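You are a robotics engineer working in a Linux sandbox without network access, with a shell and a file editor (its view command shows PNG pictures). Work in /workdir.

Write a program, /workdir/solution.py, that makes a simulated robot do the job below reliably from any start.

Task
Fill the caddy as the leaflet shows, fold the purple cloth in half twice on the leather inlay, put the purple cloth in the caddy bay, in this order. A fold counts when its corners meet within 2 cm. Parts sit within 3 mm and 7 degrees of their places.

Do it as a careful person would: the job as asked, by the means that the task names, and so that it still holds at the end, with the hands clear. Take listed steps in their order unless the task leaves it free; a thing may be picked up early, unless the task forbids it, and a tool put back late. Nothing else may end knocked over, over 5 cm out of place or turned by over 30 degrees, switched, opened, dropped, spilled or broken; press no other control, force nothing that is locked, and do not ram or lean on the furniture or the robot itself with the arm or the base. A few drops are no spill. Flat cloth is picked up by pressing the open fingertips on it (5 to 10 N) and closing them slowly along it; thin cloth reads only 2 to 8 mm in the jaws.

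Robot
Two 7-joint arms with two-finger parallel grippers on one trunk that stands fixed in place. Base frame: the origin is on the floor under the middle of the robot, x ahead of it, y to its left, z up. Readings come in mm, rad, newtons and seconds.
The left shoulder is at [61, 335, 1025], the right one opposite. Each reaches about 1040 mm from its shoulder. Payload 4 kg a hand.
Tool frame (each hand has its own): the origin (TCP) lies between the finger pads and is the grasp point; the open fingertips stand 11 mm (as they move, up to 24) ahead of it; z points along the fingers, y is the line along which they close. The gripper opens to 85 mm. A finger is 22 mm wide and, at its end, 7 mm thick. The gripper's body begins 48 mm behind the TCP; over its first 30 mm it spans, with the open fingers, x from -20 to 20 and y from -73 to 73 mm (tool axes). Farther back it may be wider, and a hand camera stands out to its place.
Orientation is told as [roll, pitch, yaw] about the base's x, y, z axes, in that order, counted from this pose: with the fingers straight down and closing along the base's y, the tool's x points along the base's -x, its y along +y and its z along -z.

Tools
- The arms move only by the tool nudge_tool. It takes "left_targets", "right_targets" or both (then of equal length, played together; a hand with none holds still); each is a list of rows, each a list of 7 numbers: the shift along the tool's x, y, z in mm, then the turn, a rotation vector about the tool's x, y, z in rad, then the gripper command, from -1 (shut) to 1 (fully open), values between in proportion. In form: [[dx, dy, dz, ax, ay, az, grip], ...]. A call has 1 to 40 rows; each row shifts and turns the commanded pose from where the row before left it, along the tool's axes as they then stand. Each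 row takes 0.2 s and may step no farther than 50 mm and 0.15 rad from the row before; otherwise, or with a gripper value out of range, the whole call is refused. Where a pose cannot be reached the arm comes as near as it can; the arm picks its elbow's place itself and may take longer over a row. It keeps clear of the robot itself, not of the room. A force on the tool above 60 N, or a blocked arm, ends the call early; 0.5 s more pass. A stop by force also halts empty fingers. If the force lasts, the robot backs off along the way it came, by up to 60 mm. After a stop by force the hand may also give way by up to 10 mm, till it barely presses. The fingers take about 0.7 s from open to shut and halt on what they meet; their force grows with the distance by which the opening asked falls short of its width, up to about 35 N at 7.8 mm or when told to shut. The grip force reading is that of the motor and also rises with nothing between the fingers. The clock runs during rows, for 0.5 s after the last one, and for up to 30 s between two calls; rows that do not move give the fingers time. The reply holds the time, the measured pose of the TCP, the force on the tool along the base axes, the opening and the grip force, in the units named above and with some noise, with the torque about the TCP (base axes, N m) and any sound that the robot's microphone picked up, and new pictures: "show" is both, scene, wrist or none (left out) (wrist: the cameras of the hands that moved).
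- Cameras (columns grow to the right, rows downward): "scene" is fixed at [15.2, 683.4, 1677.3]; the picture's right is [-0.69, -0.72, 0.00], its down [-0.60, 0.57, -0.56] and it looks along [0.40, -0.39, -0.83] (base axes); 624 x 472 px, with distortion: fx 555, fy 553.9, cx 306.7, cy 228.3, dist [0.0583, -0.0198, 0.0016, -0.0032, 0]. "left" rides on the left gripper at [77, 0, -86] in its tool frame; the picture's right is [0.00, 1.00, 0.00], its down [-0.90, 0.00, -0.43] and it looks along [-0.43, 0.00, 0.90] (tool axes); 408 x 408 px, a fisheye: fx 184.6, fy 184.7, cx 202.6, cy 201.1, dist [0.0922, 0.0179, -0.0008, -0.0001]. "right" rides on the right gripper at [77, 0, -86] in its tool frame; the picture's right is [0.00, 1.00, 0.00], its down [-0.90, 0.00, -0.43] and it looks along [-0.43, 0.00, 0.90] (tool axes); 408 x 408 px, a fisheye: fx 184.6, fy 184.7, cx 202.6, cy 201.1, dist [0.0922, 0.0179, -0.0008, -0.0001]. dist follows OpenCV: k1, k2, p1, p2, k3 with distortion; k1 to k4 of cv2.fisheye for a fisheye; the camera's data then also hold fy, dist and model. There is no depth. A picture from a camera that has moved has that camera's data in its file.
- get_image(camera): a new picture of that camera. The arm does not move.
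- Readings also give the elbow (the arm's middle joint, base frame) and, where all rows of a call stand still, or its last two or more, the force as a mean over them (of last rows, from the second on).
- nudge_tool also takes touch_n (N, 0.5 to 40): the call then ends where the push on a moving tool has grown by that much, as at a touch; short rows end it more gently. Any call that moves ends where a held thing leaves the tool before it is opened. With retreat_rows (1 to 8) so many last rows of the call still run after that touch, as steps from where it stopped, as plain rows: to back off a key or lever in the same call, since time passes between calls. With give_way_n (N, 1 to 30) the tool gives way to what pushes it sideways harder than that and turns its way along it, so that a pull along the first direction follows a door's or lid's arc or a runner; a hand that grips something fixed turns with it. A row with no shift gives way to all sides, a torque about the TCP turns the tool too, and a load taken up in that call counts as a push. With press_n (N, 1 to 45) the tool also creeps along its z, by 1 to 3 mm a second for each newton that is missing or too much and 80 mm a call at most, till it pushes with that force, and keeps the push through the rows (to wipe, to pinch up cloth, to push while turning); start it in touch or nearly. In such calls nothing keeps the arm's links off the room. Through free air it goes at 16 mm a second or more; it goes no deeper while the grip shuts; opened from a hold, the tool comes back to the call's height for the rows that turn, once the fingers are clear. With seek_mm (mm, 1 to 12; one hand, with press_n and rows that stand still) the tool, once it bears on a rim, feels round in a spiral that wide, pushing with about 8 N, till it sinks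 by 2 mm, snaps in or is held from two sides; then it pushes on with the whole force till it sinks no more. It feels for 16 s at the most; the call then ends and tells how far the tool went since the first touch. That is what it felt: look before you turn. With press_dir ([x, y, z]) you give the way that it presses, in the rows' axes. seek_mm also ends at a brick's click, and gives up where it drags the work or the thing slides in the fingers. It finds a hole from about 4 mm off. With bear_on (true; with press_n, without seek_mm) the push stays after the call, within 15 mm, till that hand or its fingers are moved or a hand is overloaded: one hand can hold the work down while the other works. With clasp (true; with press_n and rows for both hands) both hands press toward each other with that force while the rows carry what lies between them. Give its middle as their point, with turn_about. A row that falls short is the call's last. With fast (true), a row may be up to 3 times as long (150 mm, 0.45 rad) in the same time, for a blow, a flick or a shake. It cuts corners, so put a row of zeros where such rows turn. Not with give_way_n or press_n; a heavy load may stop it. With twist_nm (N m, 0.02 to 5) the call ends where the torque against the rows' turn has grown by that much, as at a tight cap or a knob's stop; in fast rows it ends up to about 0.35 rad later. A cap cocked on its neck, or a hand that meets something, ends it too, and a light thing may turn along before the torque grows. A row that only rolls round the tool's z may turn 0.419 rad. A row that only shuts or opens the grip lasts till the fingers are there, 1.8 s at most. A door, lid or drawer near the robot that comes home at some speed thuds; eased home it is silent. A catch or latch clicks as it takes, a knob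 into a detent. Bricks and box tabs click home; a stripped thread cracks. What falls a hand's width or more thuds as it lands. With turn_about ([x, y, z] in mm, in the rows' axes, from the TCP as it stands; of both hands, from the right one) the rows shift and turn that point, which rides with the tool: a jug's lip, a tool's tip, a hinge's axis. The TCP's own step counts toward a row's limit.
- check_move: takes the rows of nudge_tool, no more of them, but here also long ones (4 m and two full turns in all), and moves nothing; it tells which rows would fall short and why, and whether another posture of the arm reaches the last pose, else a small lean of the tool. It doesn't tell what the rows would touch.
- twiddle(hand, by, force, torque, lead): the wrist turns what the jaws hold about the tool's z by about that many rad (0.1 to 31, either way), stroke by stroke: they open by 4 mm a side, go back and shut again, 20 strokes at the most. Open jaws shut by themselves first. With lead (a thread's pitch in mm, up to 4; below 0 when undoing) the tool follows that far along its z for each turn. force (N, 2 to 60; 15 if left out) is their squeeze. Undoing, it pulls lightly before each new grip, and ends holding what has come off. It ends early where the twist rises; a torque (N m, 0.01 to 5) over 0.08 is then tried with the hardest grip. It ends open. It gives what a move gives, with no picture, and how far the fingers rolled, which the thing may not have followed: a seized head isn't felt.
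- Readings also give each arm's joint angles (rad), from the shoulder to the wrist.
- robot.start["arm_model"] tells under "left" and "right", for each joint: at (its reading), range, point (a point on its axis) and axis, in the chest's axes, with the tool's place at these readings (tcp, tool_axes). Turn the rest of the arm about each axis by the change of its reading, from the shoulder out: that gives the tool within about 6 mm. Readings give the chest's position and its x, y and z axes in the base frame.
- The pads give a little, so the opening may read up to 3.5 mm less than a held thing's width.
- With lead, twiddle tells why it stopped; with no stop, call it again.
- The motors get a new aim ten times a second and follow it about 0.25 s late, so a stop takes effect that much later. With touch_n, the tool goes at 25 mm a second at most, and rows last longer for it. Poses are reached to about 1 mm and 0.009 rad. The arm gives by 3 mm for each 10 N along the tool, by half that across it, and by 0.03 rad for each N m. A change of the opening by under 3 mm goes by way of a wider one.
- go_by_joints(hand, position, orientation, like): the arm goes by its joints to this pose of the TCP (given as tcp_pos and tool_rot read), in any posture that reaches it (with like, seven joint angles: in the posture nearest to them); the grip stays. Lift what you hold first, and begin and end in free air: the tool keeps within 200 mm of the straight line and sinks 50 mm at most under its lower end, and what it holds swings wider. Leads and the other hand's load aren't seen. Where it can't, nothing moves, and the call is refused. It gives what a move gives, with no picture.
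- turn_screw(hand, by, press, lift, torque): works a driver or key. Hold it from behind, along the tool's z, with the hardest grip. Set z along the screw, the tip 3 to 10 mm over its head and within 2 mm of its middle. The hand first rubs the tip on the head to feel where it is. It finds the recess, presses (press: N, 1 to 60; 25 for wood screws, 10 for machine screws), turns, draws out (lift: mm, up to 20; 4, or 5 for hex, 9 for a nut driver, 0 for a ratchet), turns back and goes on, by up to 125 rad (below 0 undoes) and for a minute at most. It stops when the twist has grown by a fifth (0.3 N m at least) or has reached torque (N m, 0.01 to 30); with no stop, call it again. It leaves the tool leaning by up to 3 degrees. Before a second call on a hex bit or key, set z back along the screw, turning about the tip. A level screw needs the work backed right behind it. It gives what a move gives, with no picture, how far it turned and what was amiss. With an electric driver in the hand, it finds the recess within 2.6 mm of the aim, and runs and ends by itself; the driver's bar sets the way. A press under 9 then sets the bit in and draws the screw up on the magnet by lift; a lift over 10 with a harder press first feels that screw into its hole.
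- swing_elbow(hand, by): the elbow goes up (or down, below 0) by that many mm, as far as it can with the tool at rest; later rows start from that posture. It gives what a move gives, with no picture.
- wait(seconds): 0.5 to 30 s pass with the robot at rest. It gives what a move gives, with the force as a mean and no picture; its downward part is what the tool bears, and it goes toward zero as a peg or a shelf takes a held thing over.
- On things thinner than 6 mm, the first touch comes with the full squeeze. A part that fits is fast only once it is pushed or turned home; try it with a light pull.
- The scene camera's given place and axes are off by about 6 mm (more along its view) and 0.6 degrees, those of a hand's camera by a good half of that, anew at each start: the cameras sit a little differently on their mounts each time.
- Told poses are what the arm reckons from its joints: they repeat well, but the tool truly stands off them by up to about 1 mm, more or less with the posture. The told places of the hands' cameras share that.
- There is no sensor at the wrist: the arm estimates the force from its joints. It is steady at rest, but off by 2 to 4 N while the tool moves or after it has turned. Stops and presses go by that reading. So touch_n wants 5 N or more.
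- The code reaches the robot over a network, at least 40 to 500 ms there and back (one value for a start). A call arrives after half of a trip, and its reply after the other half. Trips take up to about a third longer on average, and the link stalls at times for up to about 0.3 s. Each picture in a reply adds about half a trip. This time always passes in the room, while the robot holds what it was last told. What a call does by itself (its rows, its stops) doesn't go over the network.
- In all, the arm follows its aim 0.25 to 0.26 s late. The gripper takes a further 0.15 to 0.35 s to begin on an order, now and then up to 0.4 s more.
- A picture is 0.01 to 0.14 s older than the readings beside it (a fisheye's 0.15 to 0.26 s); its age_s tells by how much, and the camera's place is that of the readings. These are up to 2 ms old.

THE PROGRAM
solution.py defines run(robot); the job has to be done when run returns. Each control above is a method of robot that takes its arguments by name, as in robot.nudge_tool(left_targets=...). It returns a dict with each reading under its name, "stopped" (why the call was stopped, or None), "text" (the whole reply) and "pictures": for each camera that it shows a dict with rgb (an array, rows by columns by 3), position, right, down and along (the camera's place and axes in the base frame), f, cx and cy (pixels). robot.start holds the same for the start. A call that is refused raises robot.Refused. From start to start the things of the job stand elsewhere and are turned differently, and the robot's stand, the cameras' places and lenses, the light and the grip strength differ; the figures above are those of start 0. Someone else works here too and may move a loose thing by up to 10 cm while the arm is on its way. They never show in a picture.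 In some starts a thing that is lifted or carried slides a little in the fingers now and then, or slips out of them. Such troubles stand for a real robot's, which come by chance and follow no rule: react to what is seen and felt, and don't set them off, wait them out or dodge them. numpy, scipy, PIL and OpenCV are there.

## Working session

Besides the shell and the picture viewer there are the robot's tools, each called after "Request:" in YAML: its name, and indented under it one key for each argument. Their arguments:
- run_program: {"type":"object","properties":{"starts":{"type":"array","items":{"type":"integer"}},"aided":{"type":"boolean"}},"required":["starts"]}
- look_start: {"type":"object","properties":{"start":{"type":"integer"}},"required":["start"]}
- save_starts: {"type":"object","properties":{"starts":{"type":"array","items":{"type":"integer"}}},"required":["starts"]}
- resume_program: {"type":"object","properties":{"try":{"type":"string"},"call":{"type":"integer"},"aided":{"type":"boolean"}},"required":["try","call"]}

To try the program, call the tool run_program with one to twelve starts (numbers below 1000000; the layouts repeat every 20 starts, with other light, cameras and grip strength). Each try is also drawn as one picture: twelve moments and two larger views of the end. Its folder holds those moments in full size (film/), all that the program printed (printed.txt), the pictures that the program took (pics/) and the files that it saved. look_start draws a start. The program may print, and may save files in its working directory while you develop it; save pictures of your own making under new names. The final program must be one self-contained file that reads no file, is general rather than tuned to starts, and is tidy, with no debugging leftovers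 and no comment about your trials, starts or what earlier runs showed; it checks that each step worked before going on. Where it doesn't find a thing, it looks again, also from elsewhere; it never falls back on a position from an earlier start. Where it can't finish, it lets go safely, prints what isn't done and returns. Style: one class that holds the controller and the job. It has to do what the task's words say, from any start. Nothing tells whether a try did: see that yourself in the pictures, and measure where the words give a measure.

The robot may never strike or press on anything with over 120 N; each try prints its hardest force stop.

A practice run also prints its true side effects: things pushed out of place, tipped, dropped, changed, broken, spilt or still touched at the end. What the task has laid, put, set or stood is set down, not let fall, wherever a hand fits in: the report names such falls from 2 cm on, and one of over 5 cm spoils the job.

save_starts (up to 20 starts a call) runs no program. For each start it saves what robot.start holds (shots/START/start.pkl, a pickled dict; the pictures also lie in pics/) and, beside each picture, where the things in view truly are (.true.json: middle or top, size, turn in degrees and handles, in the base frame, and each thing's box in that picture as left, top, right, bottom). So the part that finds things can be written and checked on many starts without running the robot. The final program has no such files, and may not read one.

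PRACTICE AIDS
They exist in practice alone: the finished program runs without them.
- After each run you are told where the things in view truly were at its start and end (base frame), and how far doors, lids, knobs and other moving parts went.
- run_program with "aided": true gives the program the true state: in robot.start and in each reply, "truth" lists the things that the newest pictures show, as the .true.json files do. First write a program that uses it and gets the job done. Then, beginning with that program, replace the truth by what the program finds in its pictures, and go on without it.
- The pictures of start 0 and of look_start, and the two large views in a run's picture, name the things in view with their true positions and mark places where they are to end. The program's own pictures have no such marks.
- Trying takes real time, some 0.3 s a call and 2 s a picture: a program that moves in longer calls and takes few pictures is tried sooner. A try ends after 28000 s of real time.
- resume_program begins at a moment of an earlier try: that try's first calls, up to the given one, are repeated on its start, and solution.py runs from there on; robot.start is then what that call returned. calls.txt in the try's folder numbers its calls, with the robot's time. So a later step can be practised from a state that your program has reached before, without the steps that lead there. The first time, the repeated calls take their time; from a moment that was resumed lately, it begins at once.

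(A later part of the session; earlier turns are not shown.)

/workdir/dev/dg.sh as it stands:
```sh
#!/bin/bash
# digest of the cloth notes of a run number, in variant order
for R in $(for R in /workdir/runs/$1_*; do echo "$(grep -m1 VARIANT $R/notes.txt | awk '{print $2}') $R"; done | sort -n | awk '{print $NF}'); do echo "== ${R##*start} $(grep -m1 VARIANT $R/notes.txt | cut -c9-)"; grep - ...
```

Request:
run_program:
  starts: [621,623,624,626,629,630,634,635,636,637,638,639]
  aided: true

```text
start 621: the program ran to its end; ended at 1027 s after 474 calls; force stops 0; side effects: none; picture: runs/096_start621/film.png
truly, at the start (base frame, mm): silver dip jar middle [315.0, 94.0, 765.0], turned -146.0 degrees; polish bottle middle [469.0, 127.0, 781.0], turned 57.0 degrees; rinse bottle middle [457.0, -129.0, 777.0], turned 115.0 degrees; rouge stick middle [281.0, -82.0, 773.0], turned -134.0 degrees; swab tube middle [557.0, -22.0, 776.0], turned 141.0 degrees; wax stick middle [341.0, -49.0, 774.0], turned -45.0 degrees; dusting brush middle [376.0, -237.0, 776.0], turned 149.0 degrees; purple cloth middle [421.0, 229.0, 740.0], its own corners [[294.0, 359.0, 741.0], [289.0, 110.0, 740.0], [542.0, 103.0, 741.0], [546.0, 352.0, 742.0]], 100% lying open; leather inlay top [420.0, 230.0, 740.0], turned -90.0 degrees; caddy bay top [358.0, 520.0, 745.0], turned -90.0 degrees; grey goods tray middle [415.0, -44.0, 745.0], turned -90.0 degrees; caddy middle [415.0, 520.0, 754.0], turned -90.0 degrees; silver care set leaflet middle [764.0, 306.0, 873.0], turned -85.0 degrees
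truly, at the end (base frame, mm): silver dip jar middle [535.0, 577.0, 770.0], turned -151.0 degrees; polish bottle middle [539.0, 514.0, 785.0], turned 6.0 degrees; rinse bottle middle [540.0, 455.0, 782.0], turned 120.0 degrees; rouge stick middle [478.0, 583.0, 774.0], turned -139.0 degrees; swab tube middle [478.0, 535.0, 777.0], turned 111.0 degrees; wax stick middle [479.0, 490.0, 775.0], turned -5.0 degrees; dusting brush middle [478.0, 447.0, 781.0], turned -104.0 degrees; purple cloth middle [349.0, 502.0, 754.0], its own corners [[288.0, 552.0, 748.0], [312.0, 548.0, 746.0], [307.0, 581.0, 746.0], [298.0, 558.0, 746.0]], 25% lying open; leather inlay top [420.0, 230.0, 740.0], turned -90.0 degrees; caddy bay top [356.0, 515.0, 745.0], turned -89.0 degrees; caddy middle [412.0, 516.0, 754.0], turned -89.0 degrees
The caddy is filled and the folded cloth lies in its bay.

start 623: the program ran to its end; ended at 548 s after 269 calls; force stops 0; side effects: none; picture: runs/096_start623/film.png
truly, at the start (base frame, mm): silver dip jar middle [530.0, -230.0, 765.0], turned -24.0 degrees; polish bottle middle [646.0, 100.0, 780.0], turned -132.0 degrees; rinse bottle middle [759.0, 2.0, 777.0], turned 112.0 degrees; rouge stick middle [450.0, -200.0, 769.0], turned 121.0 degrees; swab tube middle [333.0, 19.0, 772.0], turned 111.0 degrees; wax stick middle [527.0, -58.0, 774.0], turned 104.0 degrees; dusting brush middle [646.0, -16.0, 780.0], turned -81.0 degrees; purple cloth middle [522.0, 228.0, 740.0], its own corners [[394.0, 359.0, 741.0], [389.0, 110.0, 741.0], [642.0, 103.0, 740.0], [646.0, 352.0, 742.0]], 100% lying open; leather inlay top [520.0, 230.0, 740.0], turned -90.0 degrees; caddy bay top [459.0, 520.0, 745.0], turned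 -90.0 degrees; caddy middle [515.0, 520.0, 754.0], turned -90.0 degrees; grey goods tray middle [515.0, -45.0, 745.0], turned -90.0 degrees; silver care set leaflet middle [869.0, 289.0, 873.0], turned -104.0 degrees
truly, at the end (base frame, mm): silver dip jar middle [639.0, 580.0, 770.0], turned -32.0 degrees; polish bottle middle [641.0, 518.0, 785.0], turned 163.0 degrees; rinse bottle middle [641.0, 459.0, 782.0], turned 60.0 degrees; rouge stick middle [580.0, 587.0, 774.0], turned 142.0 degrees; swab tube middle [581.0, 538.0, 777.0], turned 77.0 degrees; wax stick middle [580.0, 493.0, 775.0], turned 128.0 degrees; dusting brush middle [580.0, 451.0, 781.0], turned -8.0 degrees; purple cloth middle [444.0, 512.0, 753.0], its own corners [[401.0, 575.0, 751.0], [384.0, 567.0, 746.0], [388.0, 569.0, 747.0], [406.0, 577.0, 746.0]], 24% lying open; leather inlay top [520.0, 230.0, 740.0], turned -90.0 degrees; caddy bay top [459.0, 520.0, 745.0], turned -90.0 degrees; caddy middle [515.0, 520.0, 754.0], turned -90.0 degrees
Looking again: the silver dip jar is not in the fingers.
The caddy is filled and the folded cloth lies in its bay.

start 624: the program ran to its end; ended at 518 s after 246 calls; force stops 0; side effects: none; picture: runs/096_start624/film.png
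truly, at the start (base frame, mm): silver dip jar middle [395.0, 97.0, 765.0], turned 8.0 degrees; polish bottle middle [562.0, -178.0, 780.0], turned -68.0 degrees; rinse bottle middle [558.0, 100.0, 778.0], turned 171.0 degrees; rouge stick middle [392.0, 12.0, 773.0], turned -128.0 degrees; swab tube middle [639.0, 164.0, 773.0], turned -56.0 degrees; wax stick middle [427.0, -41.0, 774.0], turned -136.0 degrees; dusting brush middle [484.0, 7.0, 780.0], turned -77.0 degrees; purple cloth middle [546.0, 206.0, 740.0], its own corners [[385.0, 292.0, 741.0], [456.0, 53.0, 741.0], [698.0, 123.0, 741.0], [627.0, 361.0, 742.0]], 100% lying open; leather inlay top [520.0, 230.0, 740.0], turned -90.0 degrees; caddy bay top [458.0, 520.0, 745.0], turned -90.0 degrees; grey goods tray middle [492.0, -39.0, 745.0], turned -90.0 degrees; caddy middle [515.0, 520.0, 754.0], turned -90.0 degrees
truly, at the end (base frame, mm): silver dip jar middle [639.0, 580.0, 770.0], turned 6.0 degrees; polish bottle middle [641.0, 518.0, 785.0], turned -125.0 degrees; rinse bottle middle [642.0, 458.0, 782.0], turned 178.0 degrees; rouge stick middle [582.0, 586.0, 774.0], turned -118.0 degrees; swab tube middle [580.0, 539.0, 777.0], turned -108.0 degrees; wax stick middle [581.0, 493.0, 775.0], turned -134.0 degrees; dusting brush middle [580.0, 450.0, 781.0], turned 4.0 degrees; purple cloth middle [452.0, 515.0, 753.0], its own corners [[410.0, 576.0, 750.0], [396.0, 567.0, 746.0], [402.0, 574.0, 747.0], [403.0, 577.0, 747.0]], 22% lying open; leather inlay top [520.0, 230.0, 740.0], turned -90.0 degrees; caddy bay top [458.0, 520.0, 745.0], turned -90.0 degrees; caddy middle [515.0, 520.0, 754.0], turned -90.0 degrees
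The caddy is filled and the folded cloth lies in its bay.

start 626: the program ran to its end; ended at 555 s after 259 calls; force stops 0; side effects: none; picture: runs/096_start626/film.png
truly, at the start (base frame, mm): silver dip jar middle [429.0, 116.0, 765.0], turned -97.0 degrees; polish bottle middle [512.0, -31.0, 784.0], turned -177.0 degrees; rinse bottle middle [608.0, -1.0, 781.0], turned 150.0 degrees; rouge stick middle [414.0, 27.0, 773.0], turned -170.0 degrees; swab tube middle [375.0, -144.0, 772.0], turned -132.0 degrees; wax stick middle [362.0, -48.0, 774.0], turned 126.0 degrees; dusting brush middle [469.0, 27.0, 780.0], turned 104.0 degrees; purple cloth middle [472.0, 252.0, 740.0], its own corners [[353.0, 390.0, 741.0], [333.0, 142.0, 741.0], [584.0, 118.0, 741.0], [604.0, 367.0, 742.0]], 100% lying open; leather inlay top [470.0, 280.0, 740.0], turned -90.0 degrees; caddy bay top [408.0, 570.0, 745.0], turned -90.0 degrees; caddy middle [465.0, 570.0, 754.0], turned -90.0 degrees
truly, at the end (base frame, mm): silver dip jar middle [589.0, 631.0, 770.0], turned -98.0 degrees; polish bottle middle [591.0, 568.0, 785.0], turned 141.0 degrees; rinse bottle middle [590.0, 509.0, 782.0], turned 155.0 degrees; rouge stick middle [531.0, 637.0, 774.0], turned -172.0 degrees; swab tube middle [532.0, 588.0, 777.0], turned -152.0 degrees; wax stick middle [530.0, 544.0, 775.0], turned 158.0 degrees; dusting brush middle [530.0, 502.0, 781.0], turned 176.0 degrees; purple cloth middle [420.0, 568.0, 751.0], its own corners [[358.0, 629.0, 748.0], [362.0, 625.0, 746.0], [377.0, 629.0, 747.0], [375.0, 630.0, 748.0]], 25% lying open; leather inlay top [470.0, 280.0, 740.0], turned -90.0 degrees; caddy bay top [408.0, 570.0, 745.0], turned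 -90.0 degrees; caddy middle [465.0, 570.0, 754.0], turned -90.0 degrees
The caddy is filled and the folded cloth lies in its bay.

start 629: the program ran to its end; ended at 614 s after 270 calls; force stops 0; side effects: none; picture: runs/096_start629/film.png
truly, at the start (base frame, mm): silver dip jar middle [430.0, 55.0, 766.0], turned -124.0 degrees; polish bottle middle [585.0, 36.0, 780.0], turned -55.0 degrees; rinse bottle middle [410.0, -277.0, 777.0], turned 171.0 degrees; rouge stick middle [334.0, -119.0, 773.0], turned -28.0 degrees; swab tube middle [242.0, -19.0, 772.0], turned -53.0 degrees; wax stick middle [475.0, -51.0, 774.0], turned 131.0 degrees; dusting brush middle [242.0, -161.0, 776.0], turned -127.0 degrees; purple cloth middle [394.0, 142.0, 740.0], its own corners [[275.0, 281.0, 741.0], [255.0, 32.0, 741.0], [506.0, 10.0, 741.0], [526.0, 258.0, 742.0]], 100% lying open; leather inlay top [420.0, 180.0, 740.0], turned -90.0 degrees; caddy bay top [359.0, 470.0, 745.0], turned -90.0 degrees; grey goods tray middle [415.0, -95.0, 745.0], turned -90.0 degrees; caddy middle [415.0, 470.0, 754.0], turned -90.0 degrees; silver care set leaflet middle [738.0, 163.0, 873.0], turned -87.0 degrees
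truly, at the end (base frame, mm): silver dip jar middle [539.0, 530.0, 770.0], turned -141.0 degrees; polish bottle middle [542.0, 467.0, 785.0], turned 19.0 degrees; rinse bottle middle [540.0, 409.0, 782.0], turned 143.0 degrees; rouge stick middle [481.0, 537.0, 774.0], turned -19.0 degrees; swab tube middle [480.0, 489.0, 777.0], turned -76.0 degrees; wax stick middle [481.0, 443.0, 775.0], turned 173.0 degrees; dusting brush middle [480.0, 400.0, 781.0], turned -9.0 degrees; purple cloth middle [360.0, 465.0, 755.0], its own corners [[326.0, 530.0, 747.0], [331.0, 530.0, 746.0], [336.0, 536.0, 746.0], [362.0, 531.0, 768.0]], 21% lying open; leather inlay top [420.0, 180.0, 740.0], turned -90.0 degrees; caddy bay top [358.0, 470.0, 745.0], turned -90.0 degrees; caddy middle [415.0, 470.0, 754.0], turned -90.0 degrees
Looking again: the left hand did not get there: stopped in row 2 (left hand): the held thing left the tool; the commanded pose is now the measured one.
The caddy is filled and the folded cloth lies in its bay.

start 630: the program ran to its end; ended at 602 s after 292 calls; force stops 0; side effects: none; picture: runs/096_start630/film.png
truly, at the start (base frame, mm): silver dip jar middle [321.0, -196.0, 765.0], turned 103.0 degrees; polish bottle middle [481.0, 4.0, 781.0], turned -25.0 degrees; rinse bottle middle [420.0, -127.0, 781.0], turned -12.0 degrees; rouge stick middle [607.0, 27.0, 770.0], turned 55.0 degrees; swab tube middle [591.0, -105.0, 776.0], turned 128.0 degrees; wax stick middle [678.0, -5.0, 770.0], turned 111.0 degrees; dusting brush middle [503.0, -149.0, 780.0], turned 77.0 degrees; purple cloth middle [580.0, 118.0, 740.0], its own corners [[426.0, 217.0, 741.0], [477.0, -27.0, 741.0], [725.0, 22.0, 741.0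], [674.0, 266.0, 742.0]], 100% lying open; leather inlay top [520.0, 130.0, 740.0], turned -90.0 degrees; caddy bay top [459.0, 420.0, 745.0], turned -90.0 degrees; caddy middle [515.0, 420.0, 754.0], turned -90.0 degrees; grey goods tray middle [515.0, -145.0, 745.0], turned -90.0 degrees
truly, at the end (base frame, mm): silver dip jar middle [634.0, 480.0, 770.0], turned 108.0 degrees; polish bottle middle [637.0, 417.0, 785.0], turned -68.0 degrees; rinse bottle middle [637.0, 358.0, 782.0], turned -17.0 degrees; rouge stick middle [574.0, 486.0, 774.0], turned 57.0 degrees; swab tube middle [576.0, 438.0, 777.0], turned 73.0 degrees; wax stick middle [576.0, 393.0, 775.0], turned 115.0 degrees; dusting brush middle [576.0, 351.0, 781.0], turned 156.0 degrees; purple cloth middle [452.0, 409.0, 760.0], its own corners [[424.0, 478.0, 748.0], [417.0, 463.0, 746.0], [418.0, 466.0, 748.0], [425.0, 469.0, 747.0]], 16% lying open; leather inlay top [520.0, 130.0, 740.0], turned -90.0 degrees; caddy bay top [453.0, 419.0, 745.0], turned -89.0 degrees; caddy middle [510.0, 419.0, 754.0], turned -89.0 degrees
Stopped: the cloth does not lie folded in half. Not done: put it in the bay.

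start 634: the program ran to its end; ended at 620 s after 274 calls; force stops 0; side effects: none; picture: runs/096_start634/film.png
truly, at the start (base frame, mm): silver dip jar middle [587.0, -10.0, 769.0], turned 104.0 degrees; polish bottle middle [395.0, 129.0, 780.0], turned -13.0 degrees; rinse bottle middle [385.0, -154.0, 777.0], turned -41.0 degrees; rouge stick middle [385.0, -31.0, 773.0], turned -124.0 degrees; swab tube middle [678.0, 152.0, 773.0], turned 112.0 degrees; wax stick middle [397.0, 48.0, 770.0], turned 135.0 degrees; dusting brush middle [556.0, -199.0, 776.0], turned 35.0 degrees; purple cloth middle [583.0, 237.0, 740.0], its own corners [[432.0, 340.0, 741.0], [477.0, 95.0, 741.0], [725.0, 138.0, 741.0], [680.0, 382.0, 742.0]], 100% lying open; leather inlay top [520.0, 230.0, 740.0], turned -90.0 degrees; caddy bay top [458.0, 520.0, 745.0], turned -90.0 degrees; grey goods tray middle [487.0, -45.0, 745.0], turned -90.0 degrees; caddy middle [515.0, 520.0, 754.0], turned -90.0 degrees
truly, at the end (base frame, mm): silver dip jar middle [639.0, 581.0, 770.0], turned 100.0 degrees; polish bottle middle [641.0, 518.0, 785.0], turned -84.0 degrees; rinse bottle middle [641.0, 459.0, 782.0], turned -47.0 degrees; rouge stick middle [582.0, 586.0, 774.0], turned -94.0 degrees; swab tube middle [581.0, 539.0, 777.0], turned 60.0 degrees; wax stick middle [581.0, 494.0, 775.0], turned 162.0 degrees; dusting brush middle [580.0, 451.0, 781.0], turned 141.0 degrees; purple cloth middle [464.0, 511.0, 756.0], its own corners [[438.0, 567.0, 752.0], [390.0, 549.0, 746.0], [408.0, 567.0, 747.0], [435.0, 567.0, 748.0]], 23% lying open; leather inlay top [520.0, 230.0, 740.0], turned -90.0 degrees; caddy bay top [458.0, 520.0, 745.0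], turned -90.0 degrees; caddy middle [515.0, 520.0, 754.0], turned -90.0 degrees
The caddy is filled and the folded cloth lies in its bay.

start 635: the program ran to its end; ended at 536 s after 249 calls; force stops 0; side effects: none; picture: runs/096_start635/film.png
truly, at the start (base frame, mm): silver dip jar middle [502.0, 5.0, 769.0], turned 61.0 degrees; polish bottle middle [650.0, 26.0, 784.0], turned 7.0 degrees; rinse bottle middle [617.0, 127.0, 777.0], turned -65.0 degrees; rouge stick middle [482.0, -117.0, 769.0], turned -63.0 degrees; swab tube middle [736.0, 159.0, 772.0], turned -126.0 degrees; wax stick middle [383.0, -112.0, 770.0], turned -124.0 degrees; dusting brush middle [826.0, -25.0, 776.0], turned -106.0 degrees; purple cloth middle [571.0, 279.0, 740.0], its own corners [[443.0, 409.0, 741.0], [439.0, 160.0, 741.0], [692.0, 153.0, 741.0], [696.0, 402.0, 742.0]], 100% lying open; leather inlay top [570.0, 280.0, 740.0], turned -90.0 degrees; caddy bay top [508.0, 570.0, 745.0], turned -90.0 degrees; caddy middle [565.0, 570.0, 754.0], turned -90.0 degrees
truly, at the end (base frame, mm): silver dip jar middle [688.0, 630.0, 770.0], turned 77.0 degrees; polish bottle middle [691.0, 568.0, 785.0], turned 100.0 degrees; rinse bottle middle [691.0, 508.0, 782.0], turned -59.0 degrees; rouge stick middle [631.0, 636.0, 774.0], turned -63.0 degrees; swab tube middle [631.0, 588.0, 777.0], turned -177.0 degrees; wax stick middle [632.0, 543.0, 775.0], turned -94.0 degrees; dusting brush middle [630.0, 502.0, 781.0], turned -20.0 degrees; purple cloth middle [506.0, 562.0, 752.0], its own corners [[474.0, 625.0, 750.0], [450.0, 621.0, 746.0], [450.0, 628.0, 746.0], [476.0, 626.0, 748.0]], 28% lying open; leather inlay top [570.0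, 280.0, 740.0], turned -90.0 degrees; caddy bay top [508.0, 570.0, 745.0], turned -90.0 degrees; caddy middle [565.0, 570.0, 754.0], turned -90.0 degrees
The caddy is filled and the folded cloth lies in its bay.

start 636: the program ran to its end; ended at 491 s after 236 calls; force stops 0; side effects: none; picture: runs/096_start636/film.png
truly, at the start (base frame, mm): silver dip jar middle [483.0, 123.0, 766.0], turned -135.0 degrees; polish bottle middle [252.0, -200.0, 780.0], turned 82.0 degrees; rinse bottle middle [217.0, -3.0, 777.0], turned -152.0 degrees; rouge stick middle [424.0, -99.0, 773.0], turned -164.0 degrees; swab tube middle [366.0, -126.0, 776.0], turned -33.0 degrees; wax stick middle [339.0, -217.0, 770.0], turned -46.0 degrees; dusting brush middle [591.0, -97.0, 776.0], turned -91.0 degrees; purple cloth middle [465.0, 148.0, 740.0], its own corners [[348.0, 289.0, 741.0], [324.0, 41.0, 741.0], [575.0, 14.0, 741.0], [599.0, 262.0, 742.0]], 100% lying open; leather inlay top [420.0, 180.0, 740.0], turned -90.0 degrees; caddy bay top [359.0, 470.0, 745.0], turned -90.0 degrees; grey goods tray middle [415.0, -95.0, 745.0], turned -90.0 degrees; caddy middle [415.0, 470.0, 754.0], turned -90.0 degrees; silver care set leaflet middle [759.0, 250.0, 873.0], turned -87.0 degrees
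truly, at the end (base frame, mm): rouge stick middle [481.0, 536.0, 774.0], turned -178.0 degrees; swab tube middle [481.0, 488.0, 777.0], turned -61.0 degrees; wax stick middle [481.0, 443.0, 775.0], turned 2.0 degrees; dusting brush middle [480.0, 401.0, 781.0], turned -117.0 degrees; purple cloth middle [339.0, 458.0, 754.0], its own corners [[300.0, 519.0, 749.0], [269.0, 508.0, 746.0], [298.0, 525.0, 746.0], [303.0, 520.0, 747.0]], 24% lying open; leather inlay top [420.0, 180.0, 740.0], turned -90.0 degrees; caddy bay top [359.0, 470.0, 745.0], turned -90.0 degrees; caddy middle [415.0, 470.0, 754.0], turned -90.0 degrees
The caddy is filled and the folded cloth lies in its bay.

start 637: the program ran to its end; ended at 558 s after 246 calls; force stops 0; side effects: none; picture: runs/096_start637/film.png
truly, at the start (base frame, mm): silver dip jar middle [531.0, -311.0, 765.0], turned -129.0 degrees; polish bottle middle [401.0, -23.0, 780.0], turned -32.0 degrees; rinse bottle middle [547.0, -178.0, 781.0], turned -175.0 degrees; rouge stick middle [419.0, -255.0, 769.0], turned 90.0 degrees; swab tube middle [602.0, 51.0, 773.0], turned -86.0 degrees; wax stick middle [486.0, -134.0, 774.0], turned 136.0 degrees; dusting brush middle [370.0, -214.0, 776.0], turned -137.0 degrees; purple cloth middle [622.0, 128.0, 740.0], its own corners [[473.0, 234.0, 741.0], [513.0, -12.0, 741.0], [762.0, 25.0, 741.0], [722.0, 271.0, 742.0]], 100% lying open; leather inlay top [570.0, 130.0, 740.0], turned -90.0 degrees; caddy bay top [509.0, 420.0, 745.0], turned -90.0 degrees; grey goods tray middle [565.0, -145.0, 745.0], turned -90.0 degrees; caddy middle [565.0, 420.0, 754.0], turned -90.0 degrees
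truly, at the end (base frame, mm): silver dip jar middle [689.0, 480.0, 770.0], turned -122.0 degrees; polish bottle middle [691.0, 417.0, 785.0], turned -83.0 degrees; rinse bottle middle [692.0, 357.0, 782.0], turned 159.0 degrees; rouge stick middle [631.0, 487.0, 774.0], turned 134.0 degrees; swab tube middle [632.0, 438.0, 777.0], turned -124.0 degrees; wax stick middle [631.0, 394.0, 775.0], turned 159.0 degrees; dusting brush middle [631.0, 352.0, 781.0], turned -150.0 degrees; purple cloth middle [505.0, 414.0, 752.0], its own corners [[458.0, 470.0, 749.0], [441.0, 463.0, 746.0], [442.0, 469.0, 747.0], [460.0, 470.0, 748.0]], 25% lying open; leather inlay top [570.0, 130.0, 740.0], turned -90.0 degrees; caddy bay top [509.0, 420.0, 745.0], turned -90.0 degrees; caddy middle [565.0, 420.0, 754.0], turned -90.0 degrees
The caddy is filled and the folded cloth lies in its bay.

start 638: the program ran to its end; ended at 583 s after 267 calls; force stops 0; side effects: none; picture: runs/096_start638/film.png
truly, at the start (base frame, mm): silver dip jar middle [577.0, -83.0, 769.0], turned -129.0 degrees; polish bottle middle [362.0, 93.0, 780.0], turned -129.0 degrees; rinse bottle middle [401.0, -248.0, 777.0], turned -95.0 degrees; rouge stick middle [362.0, 11.0, 769.0], turned 98.0 degrees; swab tube middle [316.0, -90.0, 772.0], turned -141.0 degrees; wax stick middle [657.0, -76.0, 774.0], turned -151.0 degrees; dusting brush middle [529.0, -172.0, 776.0], turned 33.0 degrees; purple cloth middle [566.0, 131.0, 740.0], its own corners [[402.0, 212.0, 741.0], [480.0, -24.0, 741.0], [721.0, 52.0, 741.0], [643.0, 289.0, 742.0]], 100% lying open; leather inlay top [520.0, 180.0, 740.0], turned -90.0 degrees; caddy bay top [459.0, 470.0, 745.0],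 turned -90.0 degrees; caddy middle [515.0, 470.0, 754.0], turned -90.0 degrees; grey goods tray middle [515.0, -95.0, 745.0], turned -90.0 degrees; silver care set leaflet middle [861.0, 183.0, 873.0], turned -82.0 degrees
truly, at the end (base frame, mm): silver dip jar middle [639.0, 530.0, 770.0], turned -131.0 degrees; polish bottle middle [641.0, 467.0, 785.0], turned 178.0 degrees; rinse bottle middle [641.0, 408.0, 782.0], turned -102.0 degrees; rouge stick middle [580.0, 536.0, 774.0], turned 107.0 degrees; swab tube middle [581.0, 487.0, 777.0], turned -170.0 degrees; wax stick middle [581.0, 443.0, 775.0], turned -149.0 degrees; dusting brush middle [580.0, 400.0, 781.0], turned 13.0 degrees; purple cloth middle [441.0, 461.0, 755.0], its own corners [[408.0, 526.0, 749.0], [376.0, 507.0, 746.0], [396.0, 528.0, 746.0], [395.0, 518.0, 747.0]], 23% lying open; leather inlay top [520.0, 180.0, 740.0], turned -90.0 degrees; caddy bay top [459.0, 470.0, 745.0], turned -90.0 degrees; caddy middle [515.0, 470.0, 754.0], turned -90.0 degrees
The caddy is filled and the folded cloth lies in its bay.

start 639: the program ran to its end; ended at 513 s after 248 calls; force stops 0; side effects: none; picture: runs/096_start639/film.png
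truly, at the start (base frame, mm): silver dip jar middle [360.0, -97.0, 769.0], turned -25.0 degrees; polish bottle middle [574.0, -7.0, 780.0], turned -80.0 degrees; rinse bottle middle [409.0, 58.0, 778.0], turned 100.0 degrees; rouge stick middle [506.0, 36.0, 770.0], turned 169.0 degrees; swab tube middle [417.0, -243.0, 772.0], turned -116.0 degrees; wax stick middle [484.0, -121.0, 774.0], turned 159.0 degrees; dusting brush middle [380.0, -19.0, 776.0], turned 82.0 degrees; purple cloth middle [427.0, 141.0, 740.0], its own corners [[263.0, 223.0, 741.0], [341.0, -14.0, 741.0], [581.0, 62.0, 741.0], [504.0, 298.0, 742.0]], 100% lying open; leather inlay top [420.0, 180.0, 740.0], turned -90.0 degrees; caddy bay top [358.0, 470.0, 745.0], turned -90.0 degrees; caddy middle [415.0, 470.0, 754.0], turned -90.0 degrees; silver care set leaflet middle [732.0, 181.0, 873.0], turned -85.0 degrees
truly, at the end (base frame, mm): silver dip jar middle [540.0, 528.0, 770.0], turned -19.0 degrees; polish bottle middle [543.0, 465.0, 785.0], turned -136.0 degrees; rinse bottle middle [543.0, 407.0, 782.0], turned 103.0 degrees; rouge stick middle [482.0, 535.0, 774.0], turned 168.0 degrees; swab tube middle [482.0, 487.0, 777.0], turned -142.0 degrees; wax stick middle [483.0, 441.0, 775.0], turned -177.0 degrees; dusting brush middle [482.0, 399.0, 781.0], turned 160.0 degrees; purple cloth middle [363.0, 458.0, 750.0], its own corners [[329.0, 523.0, 749.0], [298.0, 518.0, 746.0], [307.0, 524.0, 747.0], [327.0, 521.0, 748.0]], 28% lying open; leather inlay top [420.0, 180.0, 740.0], turned -90.0 degrees; caddy bay top [360.0, 467.0, 745.0], turned -90.0 degrees; caddy middle [416.0, 468.0, 754.0], turned -90.0 degrees
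The caddy is filled and the folded cloth lies in its bay.
```

```bash
cd /workdir && ./dev/dg.sh 096 'TROUBLE|^cloth|flaps|pinched|hang|laid|c0 |cdown' | cut -c1-260 | head -200
```

```text
== 621 0 0.3,
 pk pinched 220 w 2.1 2.1 al [-104 -93 123 104] ac [238 -12 -4 245] d 227 tz 2.5 3.0
 flaps [[99, 106], [91, 121]] False
 pk pinched 251 w 2.1 1.6 al [-104 -83 110 107] ac [240 -9 -12 238] d 229 tz 2.2 2.2
 flaps [[98, 106], [81, 109]] False
 pk pinched 281 w 2.1 2.1 al [-108 -99 101 106] ac [242 -8 -21 227] d 225 tz 2.5 2.2
 flaps [[104, 104], [97, 101]] False
 pk pinched 312 w 2.1 2.1 al [-111 -90 100 108] ac [233 -15 -22 227] d 225 tz 2.5 2.7
 flaps [[106, 106], [88, 100]] False
 pk pinched 343 w 2.3 1.6 al [-106 -100 102 108] ac [240 -11 -23 227] d 222 tz 2.2 2.0
 flaps [[101, 108], [96, 102]] False
 pk pinched 373 w 2.1 1.6 al [-108 -92 100 108] ac [236 -14 -23 227] d 224 tz 2.4 2.4
 flaps [[105, 105], [90, 100]] False
 pk pinched 402 w 2.1 2.1 al [-107 -91 102 108] ac [235 -14 -22 228] d 223 tz 2.2 2.3
 hang 404 w 2.1 1.6 al [8 7 -8 -10] ac [230 233 -15 -17] z [18 11 31 18]
 laid 406 w 2.1 1.6 al [-99 -111 -86 -108] ac [234 233 -16 -15] z [1 2 2 1]
cloth 416 size [132 251] strip L [12 1 -1] R [-19 2 -1]
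 pk pinched 430 w 3.2 11.5 al [-88 105 91 -86] ac [-2 10 -13 3] d 97 tz 2.4 3.0
 hang 432 w 3.2 11.3 al [-13 -40 27 24] ac [8 2 22 -2] z [21 34 3 1]
 laid 434 w 3.2 2.8 al [-86 -68 -76 -106] ac [2 -16 8 3] z [2 4 1 1]
cloth 444 size [138 138] SPREAD 43 al [-2 16 8 -22] ac [3 -15 9 3] z [2 1 1 1]
cloth 451 size [136 134] SPREAD 43 al [-2 16 8 -22] ac [3 -15 9 3] z [2 1 1 1]
 c0 465 w 4.4 al [-56 -48 -48 -80] ac [-33 -39 -20 -29] z [-6 7 -8 -7]
 cdown 469 w 4.4 al [-57 -52 -48 -81] ac [-31 -34 -20 -27] z [-8 -8 -9 -9]
cloth 473 size [134 135] SPREAD 35 al [2 9 10 -22] ac [-3 -12 12 3] z [6 8 6 6]
== 623 0 0.3,
 TROUBLE in grasp 43 the silver dip jar is not in the fingers
 pk pinched 209 w 1.9 1.9 al [-107 -106 108 105] ac [245 -5 -8 242] d 229 tz 1.8 2.8
 flaps [[101, 106], [101, 110]] True
 hang 212 w 1.9 1.9 al [8 6 0 2] ac [243 245 -5 -3] z [16 9 10 9]
 laid 214 w 1.9 1.9 al [-100 -111 -109 -105] ac [242 244 -6 -6] z [1 2 1 1]
cloth 224 size [129 259] strip L [11 -2 -1] R [5 0 0]
 pk pinched 234 w 3.2 3.2 al [-92 90 91 -89] ac [-3 -12 -7 4] d 96 tz 1.7 2.8
 hang 236 w 3.2 3.2 al [-9 -14 1 1] ac [10 3 -2 3] z [14 14 12 10]
 laid 238 w 3.2 3.2 al [-93 -94 -87 -90] ac [5 -1 -9 -3] z [2 4 1 2]
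cloth 248 size [136 129] SPREAD 15 al [-2 -3 5 1] ac [7 0 -6 -1] z [2 4 1 2]
 c0 258 w 6.1 al [-66 -64 -62 -66] ac [-44 -44 -59 -53] z [0 4 -1 -1]
 cdown 262 w 3.5 al [-71 -68 -61 -64] ac [-35 -37 -58 -53] z [-10 -7 -10 -9]
cloth 268 size [134 121] SPREAD 24 al [-6 -4 6 4] ac [11 6 -10 -6] z [6 11 6 7]
== 624 0 0.3,
 pk pinched 181 w 2.1 2.1 al [-107 -107 111 105] ac [245 -5 -5 243] d 229 tz 2.4 2.4
 flaps [[102, 106], [102, 101]] True
 hang 184 w 2.1 2.1 al [11 6 0 2] ac [244 246 -3 -2] z [19 11 8 7]
 laid 186 w 2.1 2.1 al [-101 -111 -110 -106] ac [242 244 -6 -7] z [1 2 2 1]
cloth 197 size [130 258] strip L [11 -2 -1] R [4 -1 0]
 pk pinched 210 w 3.1 3.5 al [-94 92 90 -91] ac [0 -8 -6 7] d 97 tz 2.6 2.5
 hang 212 w 3.1 3.1 al [-14 -19 -1 -5] ac [3 -2 -6 3] z [16 17 18 13]
 laid 214 w 3.1 3.1 al [-94 -94 -85 -94] ac [2 -2 -9 3] z [2 4 1 2]
cloth 224 size [132 132] SPREAD 14 al [-2 -3 7 -3] ac [4 -2 -6 5] z [2 4 1 2]
 c0 236 w 6.3 al [-69 -66 -61 -70] ac [-47 -43 -52 -46] z [-3 -1 -4 -3]
 cdown 240 w 6.3 al [-70 -72 -60 -67] ac [-47 -33 -56 -48] z [-9 -7 -10 -9]
cloth 245 size [115 134] SPREAD 17 al [-4 -3 7 0] ac [0 7 -6 -1] z [7 10 6 7]
== 626 0 0.3,
 pk pinched 192 w 2.0 2.0 al [-108 -110 108 106] ac [247 -3 -6 245] d 232 tz 2.6 3.3
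 flaps [[102, 106], [106, 106]] True
 hang 195 w 2.0 2.0 al [11 8 -4 4] ac [242 243 -6 -6] z [16 10 14 13]
 laid 197 w 2.0 2.0 al [-102 -112 -110 -107] ac [244 245 -5 -5] z [1 2 2 1]
cloth 207 size [130 258] strip L [10 0 -1] R [4 0 -1]
 pk pinched 220 w 3.2 3.2 al [-89 90 87 -84] ac [-15 -13 -10 -4] d 97 tz 2.6 3.3
 hang 222 w 3.2 2.8 al [-13 -15 7 4] ac [-1 -15 -8 -2] z [18 18 17 14]
 laid 224 w 3.2 2.8 al [-89 -90 -84 -90] ac [-6 -19 -14 -7] z [3 4 1 2]
cloth 234 size [131 128] SPREAD 13 al [-1 -2 4 -1] ac [6 -7 -3 5] z [3 4 1 2]
 c0 250 w 4.0 al [-70 -73 -67 -69] ac [-35 -38 -53 -41] z [-6 -4 -8 -7]
 cdown 254 w 3.6 al [-73 -76 -67 -72] ac [-28 -30 -46 -30] z [-9 -6 -10 -9]
cloth 258 size [125 128] SPREAD 19 al [-2 -1 3 -1] ac [7 -10 -6 9] z [8 8 6 7]
== 630 0 0.3,
 pk pinched 204 w 2.8 2.4 al [-108 -105 112 106] ac [245 -5 -5 244] d 230 tz 2.9 2.3
 flaps [[100, 105], [102, 112]] True
 hang 207 w 2.4 2.4 al [9 6 -1 8] ac [241 243 -6 -7] z [15 9 12 11]
 laid 209 w 2.4 2.4 al [-104 -111 -109 -106] ac [242 244 -6 -7] z [1 2 1 1]
cloth 219 size [130 257] strip L [8 -2 -1] R [3 -1 0]
 pk pinched 231 w 3.6 3.6 al [-93 89 90 -89] ac [-7 -12 -8 -2] d 99 tz 3.1 2.5
 hang 233 w 3.6 3.2 al [-18 -22 3 -3] ac [-8 -8 -12 -7] z [17 18 20 14]
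 laid 235 w 3.6 3.2 al [-94 -94 -84 -93] ac [-6 -8 -11 -5] z [3 4 1 2]
cloth 245 size [131 126] SPREAD 11 al [-3 -3 6 -1] ac [2 -2 -3 3] z [3 4 1 2]
 cdown 267 w 9.6 al [-66 -70 -62 -67] ac [-54 -42 -57 -53] z [-3 -1 -4 -4]
cloth 271 size [120 123] SPREAD 22 al [0 -8 6 1] ac [-2 10 -6 -3] z [2 4 1 1]
 c0 282 w 5.6 al [-57 -66 -58 -62] ac [-42 -34 -44 -43] z [-5 -4 -6 -6]
 cdown 286 w 5.2 al [-62 -67 -57 -60] ac [-37 -31 -46 -45] z [-8 -7 -9 -9]
cloth 291 size [94 137] SPREAD 17 al [-1 -9 7 4] ac [4 1 -3 -2] z [7 8 6 8]
== 638 0 0.3,
 pk pinched 198 w 1.9 1.9 al [-107 -105 111 105] ac [243 -6 -6 243] d 229 tz 2.5 2.4
 flaps [[99, 108], [99, 110]] True
 hang 201 w 1.9 1.9 al [11 7 2 3] ac [242 244 -5 -5] z [18 11 11 11]
 laid 203 w 1.9 1.9 al [-102 -111 -107 -93] ac [239 242 -7 -10] z [1 2 1 1]
cloth 213 size [130 260] strip L [9 -3 -1] R [14 -3 0]
 pk pinched 227 w 5.3 3.1 al [-96 84 86 -90] ac [-4 -19 -9 1] d 96 tz 2.5 2.8
 hang 229 w 2.8 2.8 al [-19 -25 33 -3] ac [-1 -4 -10 10] z [20 18 18 1]
 laid 231 w 2.8 2.8 al [-91 -95 -87 -105] ac [3 -3 -11 14] z [2 3 1 1]
cloth 241 size [134 135] SPREAD 31 al [3 0 9 -12] ac [3 -5 -11 13] z [2 3 1 1]
 c0 255 w 3.7 al [-60 -62 -49 -74] ac [-48 -43 -67 -45] z [-6 -4 -7 -7]
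 cdown 259 w 3.1 al [-61 -67 -47 -71] ac [-48 -35 -67 -51] z [-10 -9 -11 -11]
cloth 266 size [124 132] SPREAD 37 al [2 -6 13 -8] ac [1 14 -18 2] z [7 9 6 6]
== 629 1 1.9,
 pk pinched 212 w 1.9 1.9 al [-108 -107 109 106] ac [245 -5 -7 243] d 229 tz 2.7 2.4
 flaps [[101, 106], [102, 108]] True
 hang 215 w 1.9 1.6 al [11 9 -4 6] ac [242 244 -5 -6] z [16 9 12 11]
 laid 217 w 1.9 1.6 al [-101 -111 -109 -105] ac [244 245 -5 -5] z [1 2 2 1]
cloth 227 size [128 259] strip L [10 -1 -1] R [4 0 -1]
 pk pinched 240 w 2.9 2.9 al [-86 82 83 -91] ac [-10 -34 -29 2] d 96 tz 2.7 2.2
 hang 242 w 2.4 2.9 al [-30 -38 8 4] ac [19 8 -17 -16] z [15 27 20 17]
 laid 244 w 2.4 2.9 al [-96 -88 -87 -82] ac [9 -2 -12 -29] z [2 4 1 1]
cloth 254 size [147 131] SPREAD 41 al [-6 2 2 3] ac [19 4 -2 -20] z [2 3 1 1]
 c0 261 w 4.3 al [-65 -56 -72 -72] ac [-31 -41 -38 -51] z [24 0 0 4]
 cdown 265 w 4.0 al [-59 -59 -74 -80] ac [-36 -37 -41 -35] z [19 -6 -10 -9]
cloth 269 size [116 129] SPREAD 42 al [-6 5 4 -3] ac [23 -12 -7 -4] z [28 7 6 6]
== 634 1 1.9,
 pk pinched 190 w 2.1 2.1 al [-109 -108 108 104] ac [244 -5 -7 243] d 228 tz 3.0 3.4
 flaps [[102, 107], [102, 111]] True
 hang 193 w 2.1 2.1 al [6 4 4 7] ac [240 242 -6 -5] z [16 9 16 14]
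 laid 195 w 2.1 2.1 al [-104 -113 -109 -104] ac [240 242 -8 -9] z [1 2 1 1]
cloth 206 size [129 257] strip L [9 -2 -1] R [5 -1 0]
 pk pinched 219 w 3.9 3.9 al [-93 91 92 -90] ac [-4 -15 -12 1] d 97 tz 3.0 3.0
 hang 221 w 3.6 3.9 al [2 -15 8 4] ac [9 4 -8 -9] z [16 15 15 14]
 laid 223 w 3.6 3.9 al [-94 -94 -87 -91] ac [3 -4 -18 -15] z [2 4 1 2]
cloth 233 size [140 131] SPREAD 22 al [-3 -3 5 1] ac [11 4 -9 -6] z [2 4 1 2]
 c0 243 w 3.9 al [-71 -72 -70 -73] ac [-44 -37 -79 -76] z [1 5 -2 -1]
 cdown 247 w 3.9 al [-73 -74 -68 -75] ac [-36 -28 -81 -73] z [-7 -5 -9 -8]
cloth 253 size [151 135] SPREAD 46 al [-3 -4 7 -1] ac [18 22 -23 -18] z [8 10 6 7]
 c0 265 w 5.7 al [-60 -42 -43 -63] ac [-24 -39 -70 -51] z [11 14 -3 1]
 cdown 269 w 5.7 al [-60 -42 -43 -65] ac [-24 -39 -69 -46] z [9 15 -9 -7]
cloth 273 size [129 128] SPREAD 52 al [-5 -5 14 -4] ac [17 20 -28 -10] z [8 12 6 7]
== 635 1 1.9,
 pk pinched 188 w 2.1 2.1 al [-108 -106 111 106] ac [243 -7 -7 242] d 228 tz 2.6 3.3
 flaps [[101, 108], [100, 110]] True
 hang 191 w 2.1 2.1 al [11 8 2 3] ac [243 244 -5 -4] z [18 9 8 8]
 laid 193 w 2.1 2.1 al [-103 -113 -110 -108] ac [242 243 -7 -7] z [1 2 2 1]
cloth 204 size [129 256] strip L [10 -1 -1] R [3 0 0]
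 pk pinched 216 w 3.9 3.9 al [-94 88 88 -91] ac [-3 -22 -20 2] d 97 tz 2.4 3.4
 hang 218 w 3.6 3.9 al [-8 -20 -3 -7] ac [6 5 -15 -17] z [13 17 14 12]
 laid 220 w 3.6 3.9 al [-94 -89 -84 -91] ac [4 -6 -23 -19] z [3 5 1 2]
cloth 230 size [145 136] SPREAD 29 al [-3 0 5 -2] ac [15 5 -13 -8] z [3 4 1 2]
 c0 240 w 3.6 al [-66 -46 -68 -70] ac [-37 -38 -59 -60] z [7 12 -2 3]
 cdown 244 w 3.3 al [-65 -48 -58 -65] ac [-38 -36 -65 -62] z [-3 2 -9 -8]
cloth 248 size [132 143] SPREAD 27 al [-2 -1 5 -2] ac [13 11 -12 -13] z [8 10 6 6]
== 636 1 1.9,
 pk pinched 178 w 2.0 2.0 al [-108 -107 108 105] ac [246 -5 -7 243] d 229 tz 3.1 2.8
 flaps [[102, 105], [103, 109]] True
 hang 181 w 2.0 2.0 al [9 8 -2 4] ac [240 243 -6 -7] z [16 9 11 11]
 laid 183 w 2.0 2.0 al [-102 -111 -109 -105] ac [243 245 -5 -6] z [1 2 1 1]
cloth 192 size [129 258] strip L [9 -2 -1] R [3 -1 0]
 pk pinched 205 w 2.8 3.6 al [-94 89 87 -90] ac [-5 -17 -14 0] d 95 tz 2.9 3.0
 hang 207 w 2.8 3.6 al [-10 -21 20 3] ac [5 2 -9 -5] z [16 17 18 12]
 laid 209 w 2.8 3.6 al [-94 -94 -84 -94] ac [3 -5 -15 -5] z [3 3 1 1]
cloth 218 size [136 126] SPREAD 19 al [-2 -2 7 -3] ac [8 0 -8 1] z [3 3 1 2]
 c0 225 w 4.0 al [-66 -61 -53 -67] ac [-31 -42 -62 -46] z [0 2 -1 -1]
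 cdown 229 w 4.0 al [-65 -64 -57 -70] ac [-33 -38 -65 -38] z [-8 -6 -9 -9]
cloth 235 size [137 123] SPREAD 36 al [-3 -2 12 -7] ac [10 7 -23 5] z [7 9 6 6]
== 637 1 1.9,
 pk pinched 186 w 1.9 1.9 al [-108 -107 108 106] ac [245 -5 -7 242] d 230 tz 2.3 2.5
 flaps [[101, 108], [101, 109]] True
 hang 189 w 1.9 1.9 al [12 9 1 3] ac [244 246 -4 -3] z [17 10 10 8]
 laid 191 w 1.9 1.9 al [-101 -111 -109 -106] ac [243 244 -5 -6] z [1 2 1 1]
cloth 200 size [130 257] strip L [10 -1 -1] R [2 -1 0]
 pk pinched 212 w 8.4 3.6 al [-93 89 89 -91] ac [-3 -18 -14 4] d 99 tz 3.4 2.6
 hang 214 w 3.6 3.6 al [-12 -28 11 7] ac [5 0 -15 -14] z [16 21 19 17]
 laid 216 w 3.6 3.6 al [-94 -91 -86 -91] ac [7 -3 -17 -14] z [2 4 1 2]
cloth 225 size [143 135] SPREAD 25 al [-2 0 3 -1] ac [14 4 -11 -7] z [2 4 1 2]
 c0 237 w 3.6 al [-67 -65 -67 -68] ac [-44 -39 -64 -65] z [-5 -4 -7 -6]
 cdown 241 w 3.6 al [-68 -67 -64 -70] ac [-44 -37 -66 -63] z [-9 -7 -10 -9]
cloth 245 size [126 137] SPREAD 20 al [-2 -2 5 -1] ac [10 8 -9 -8] z [8 9 6 7]
== 639 1 1.9,
 pk pinched 190 w 2.3 2.3 al [-107 -106 112 105] ac [244 -6 -6 243] d 229 tz 2.7 2.3
 flaps [[102, 106], [100, 102]] True
 hang 193 w 2.3 2.3 al [10 9 1 6] ac [242 244 -5 -5] z [18 10 10 9]
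 laid 195 w 2.3 2.3 al [-101 -111 -109 -105] ac [241 243 -6 -8] z [1 2 2 1]
cloth 206 size [128 256] strip L [10 -2 -1] R [4 -1 0]
 pk pinched 217 w 5.9 3.6 al [-93 89 91 -91] ac [-5 -19 -13 1] d 97 tz 2.8 2.6
 hang 219 w 2.9 3.6 al [-12 -23 17 4] ac [6 2 -17 -16] z [16 18 20 16]
 laid 221 w 2.9 3.6 al [-94 -92 -81 -90] ac [4 -4 -26 -19] z [2 4 1 2]
cloth 231 size [146 139] SPREAD 32 al [-3 -2 6 -1] ac [16 7 -15 -8] z [2 4 1 2]
 c0 239 w 6.5 al [-68 -68 -66 -72] ac [-15 -19 -46 -38] z [5 8 -2 2]
 cdown 243 w 5.2 al [-69 -70 -68 -75] ac [-8 -14 -41 -29] z [-3 -1 -11 -8]
cloth 247 size [143 135] SPREAD 32 al [1 -1 3 -3] ac [12 14 -17 -8] z [8 9 6 7]
```

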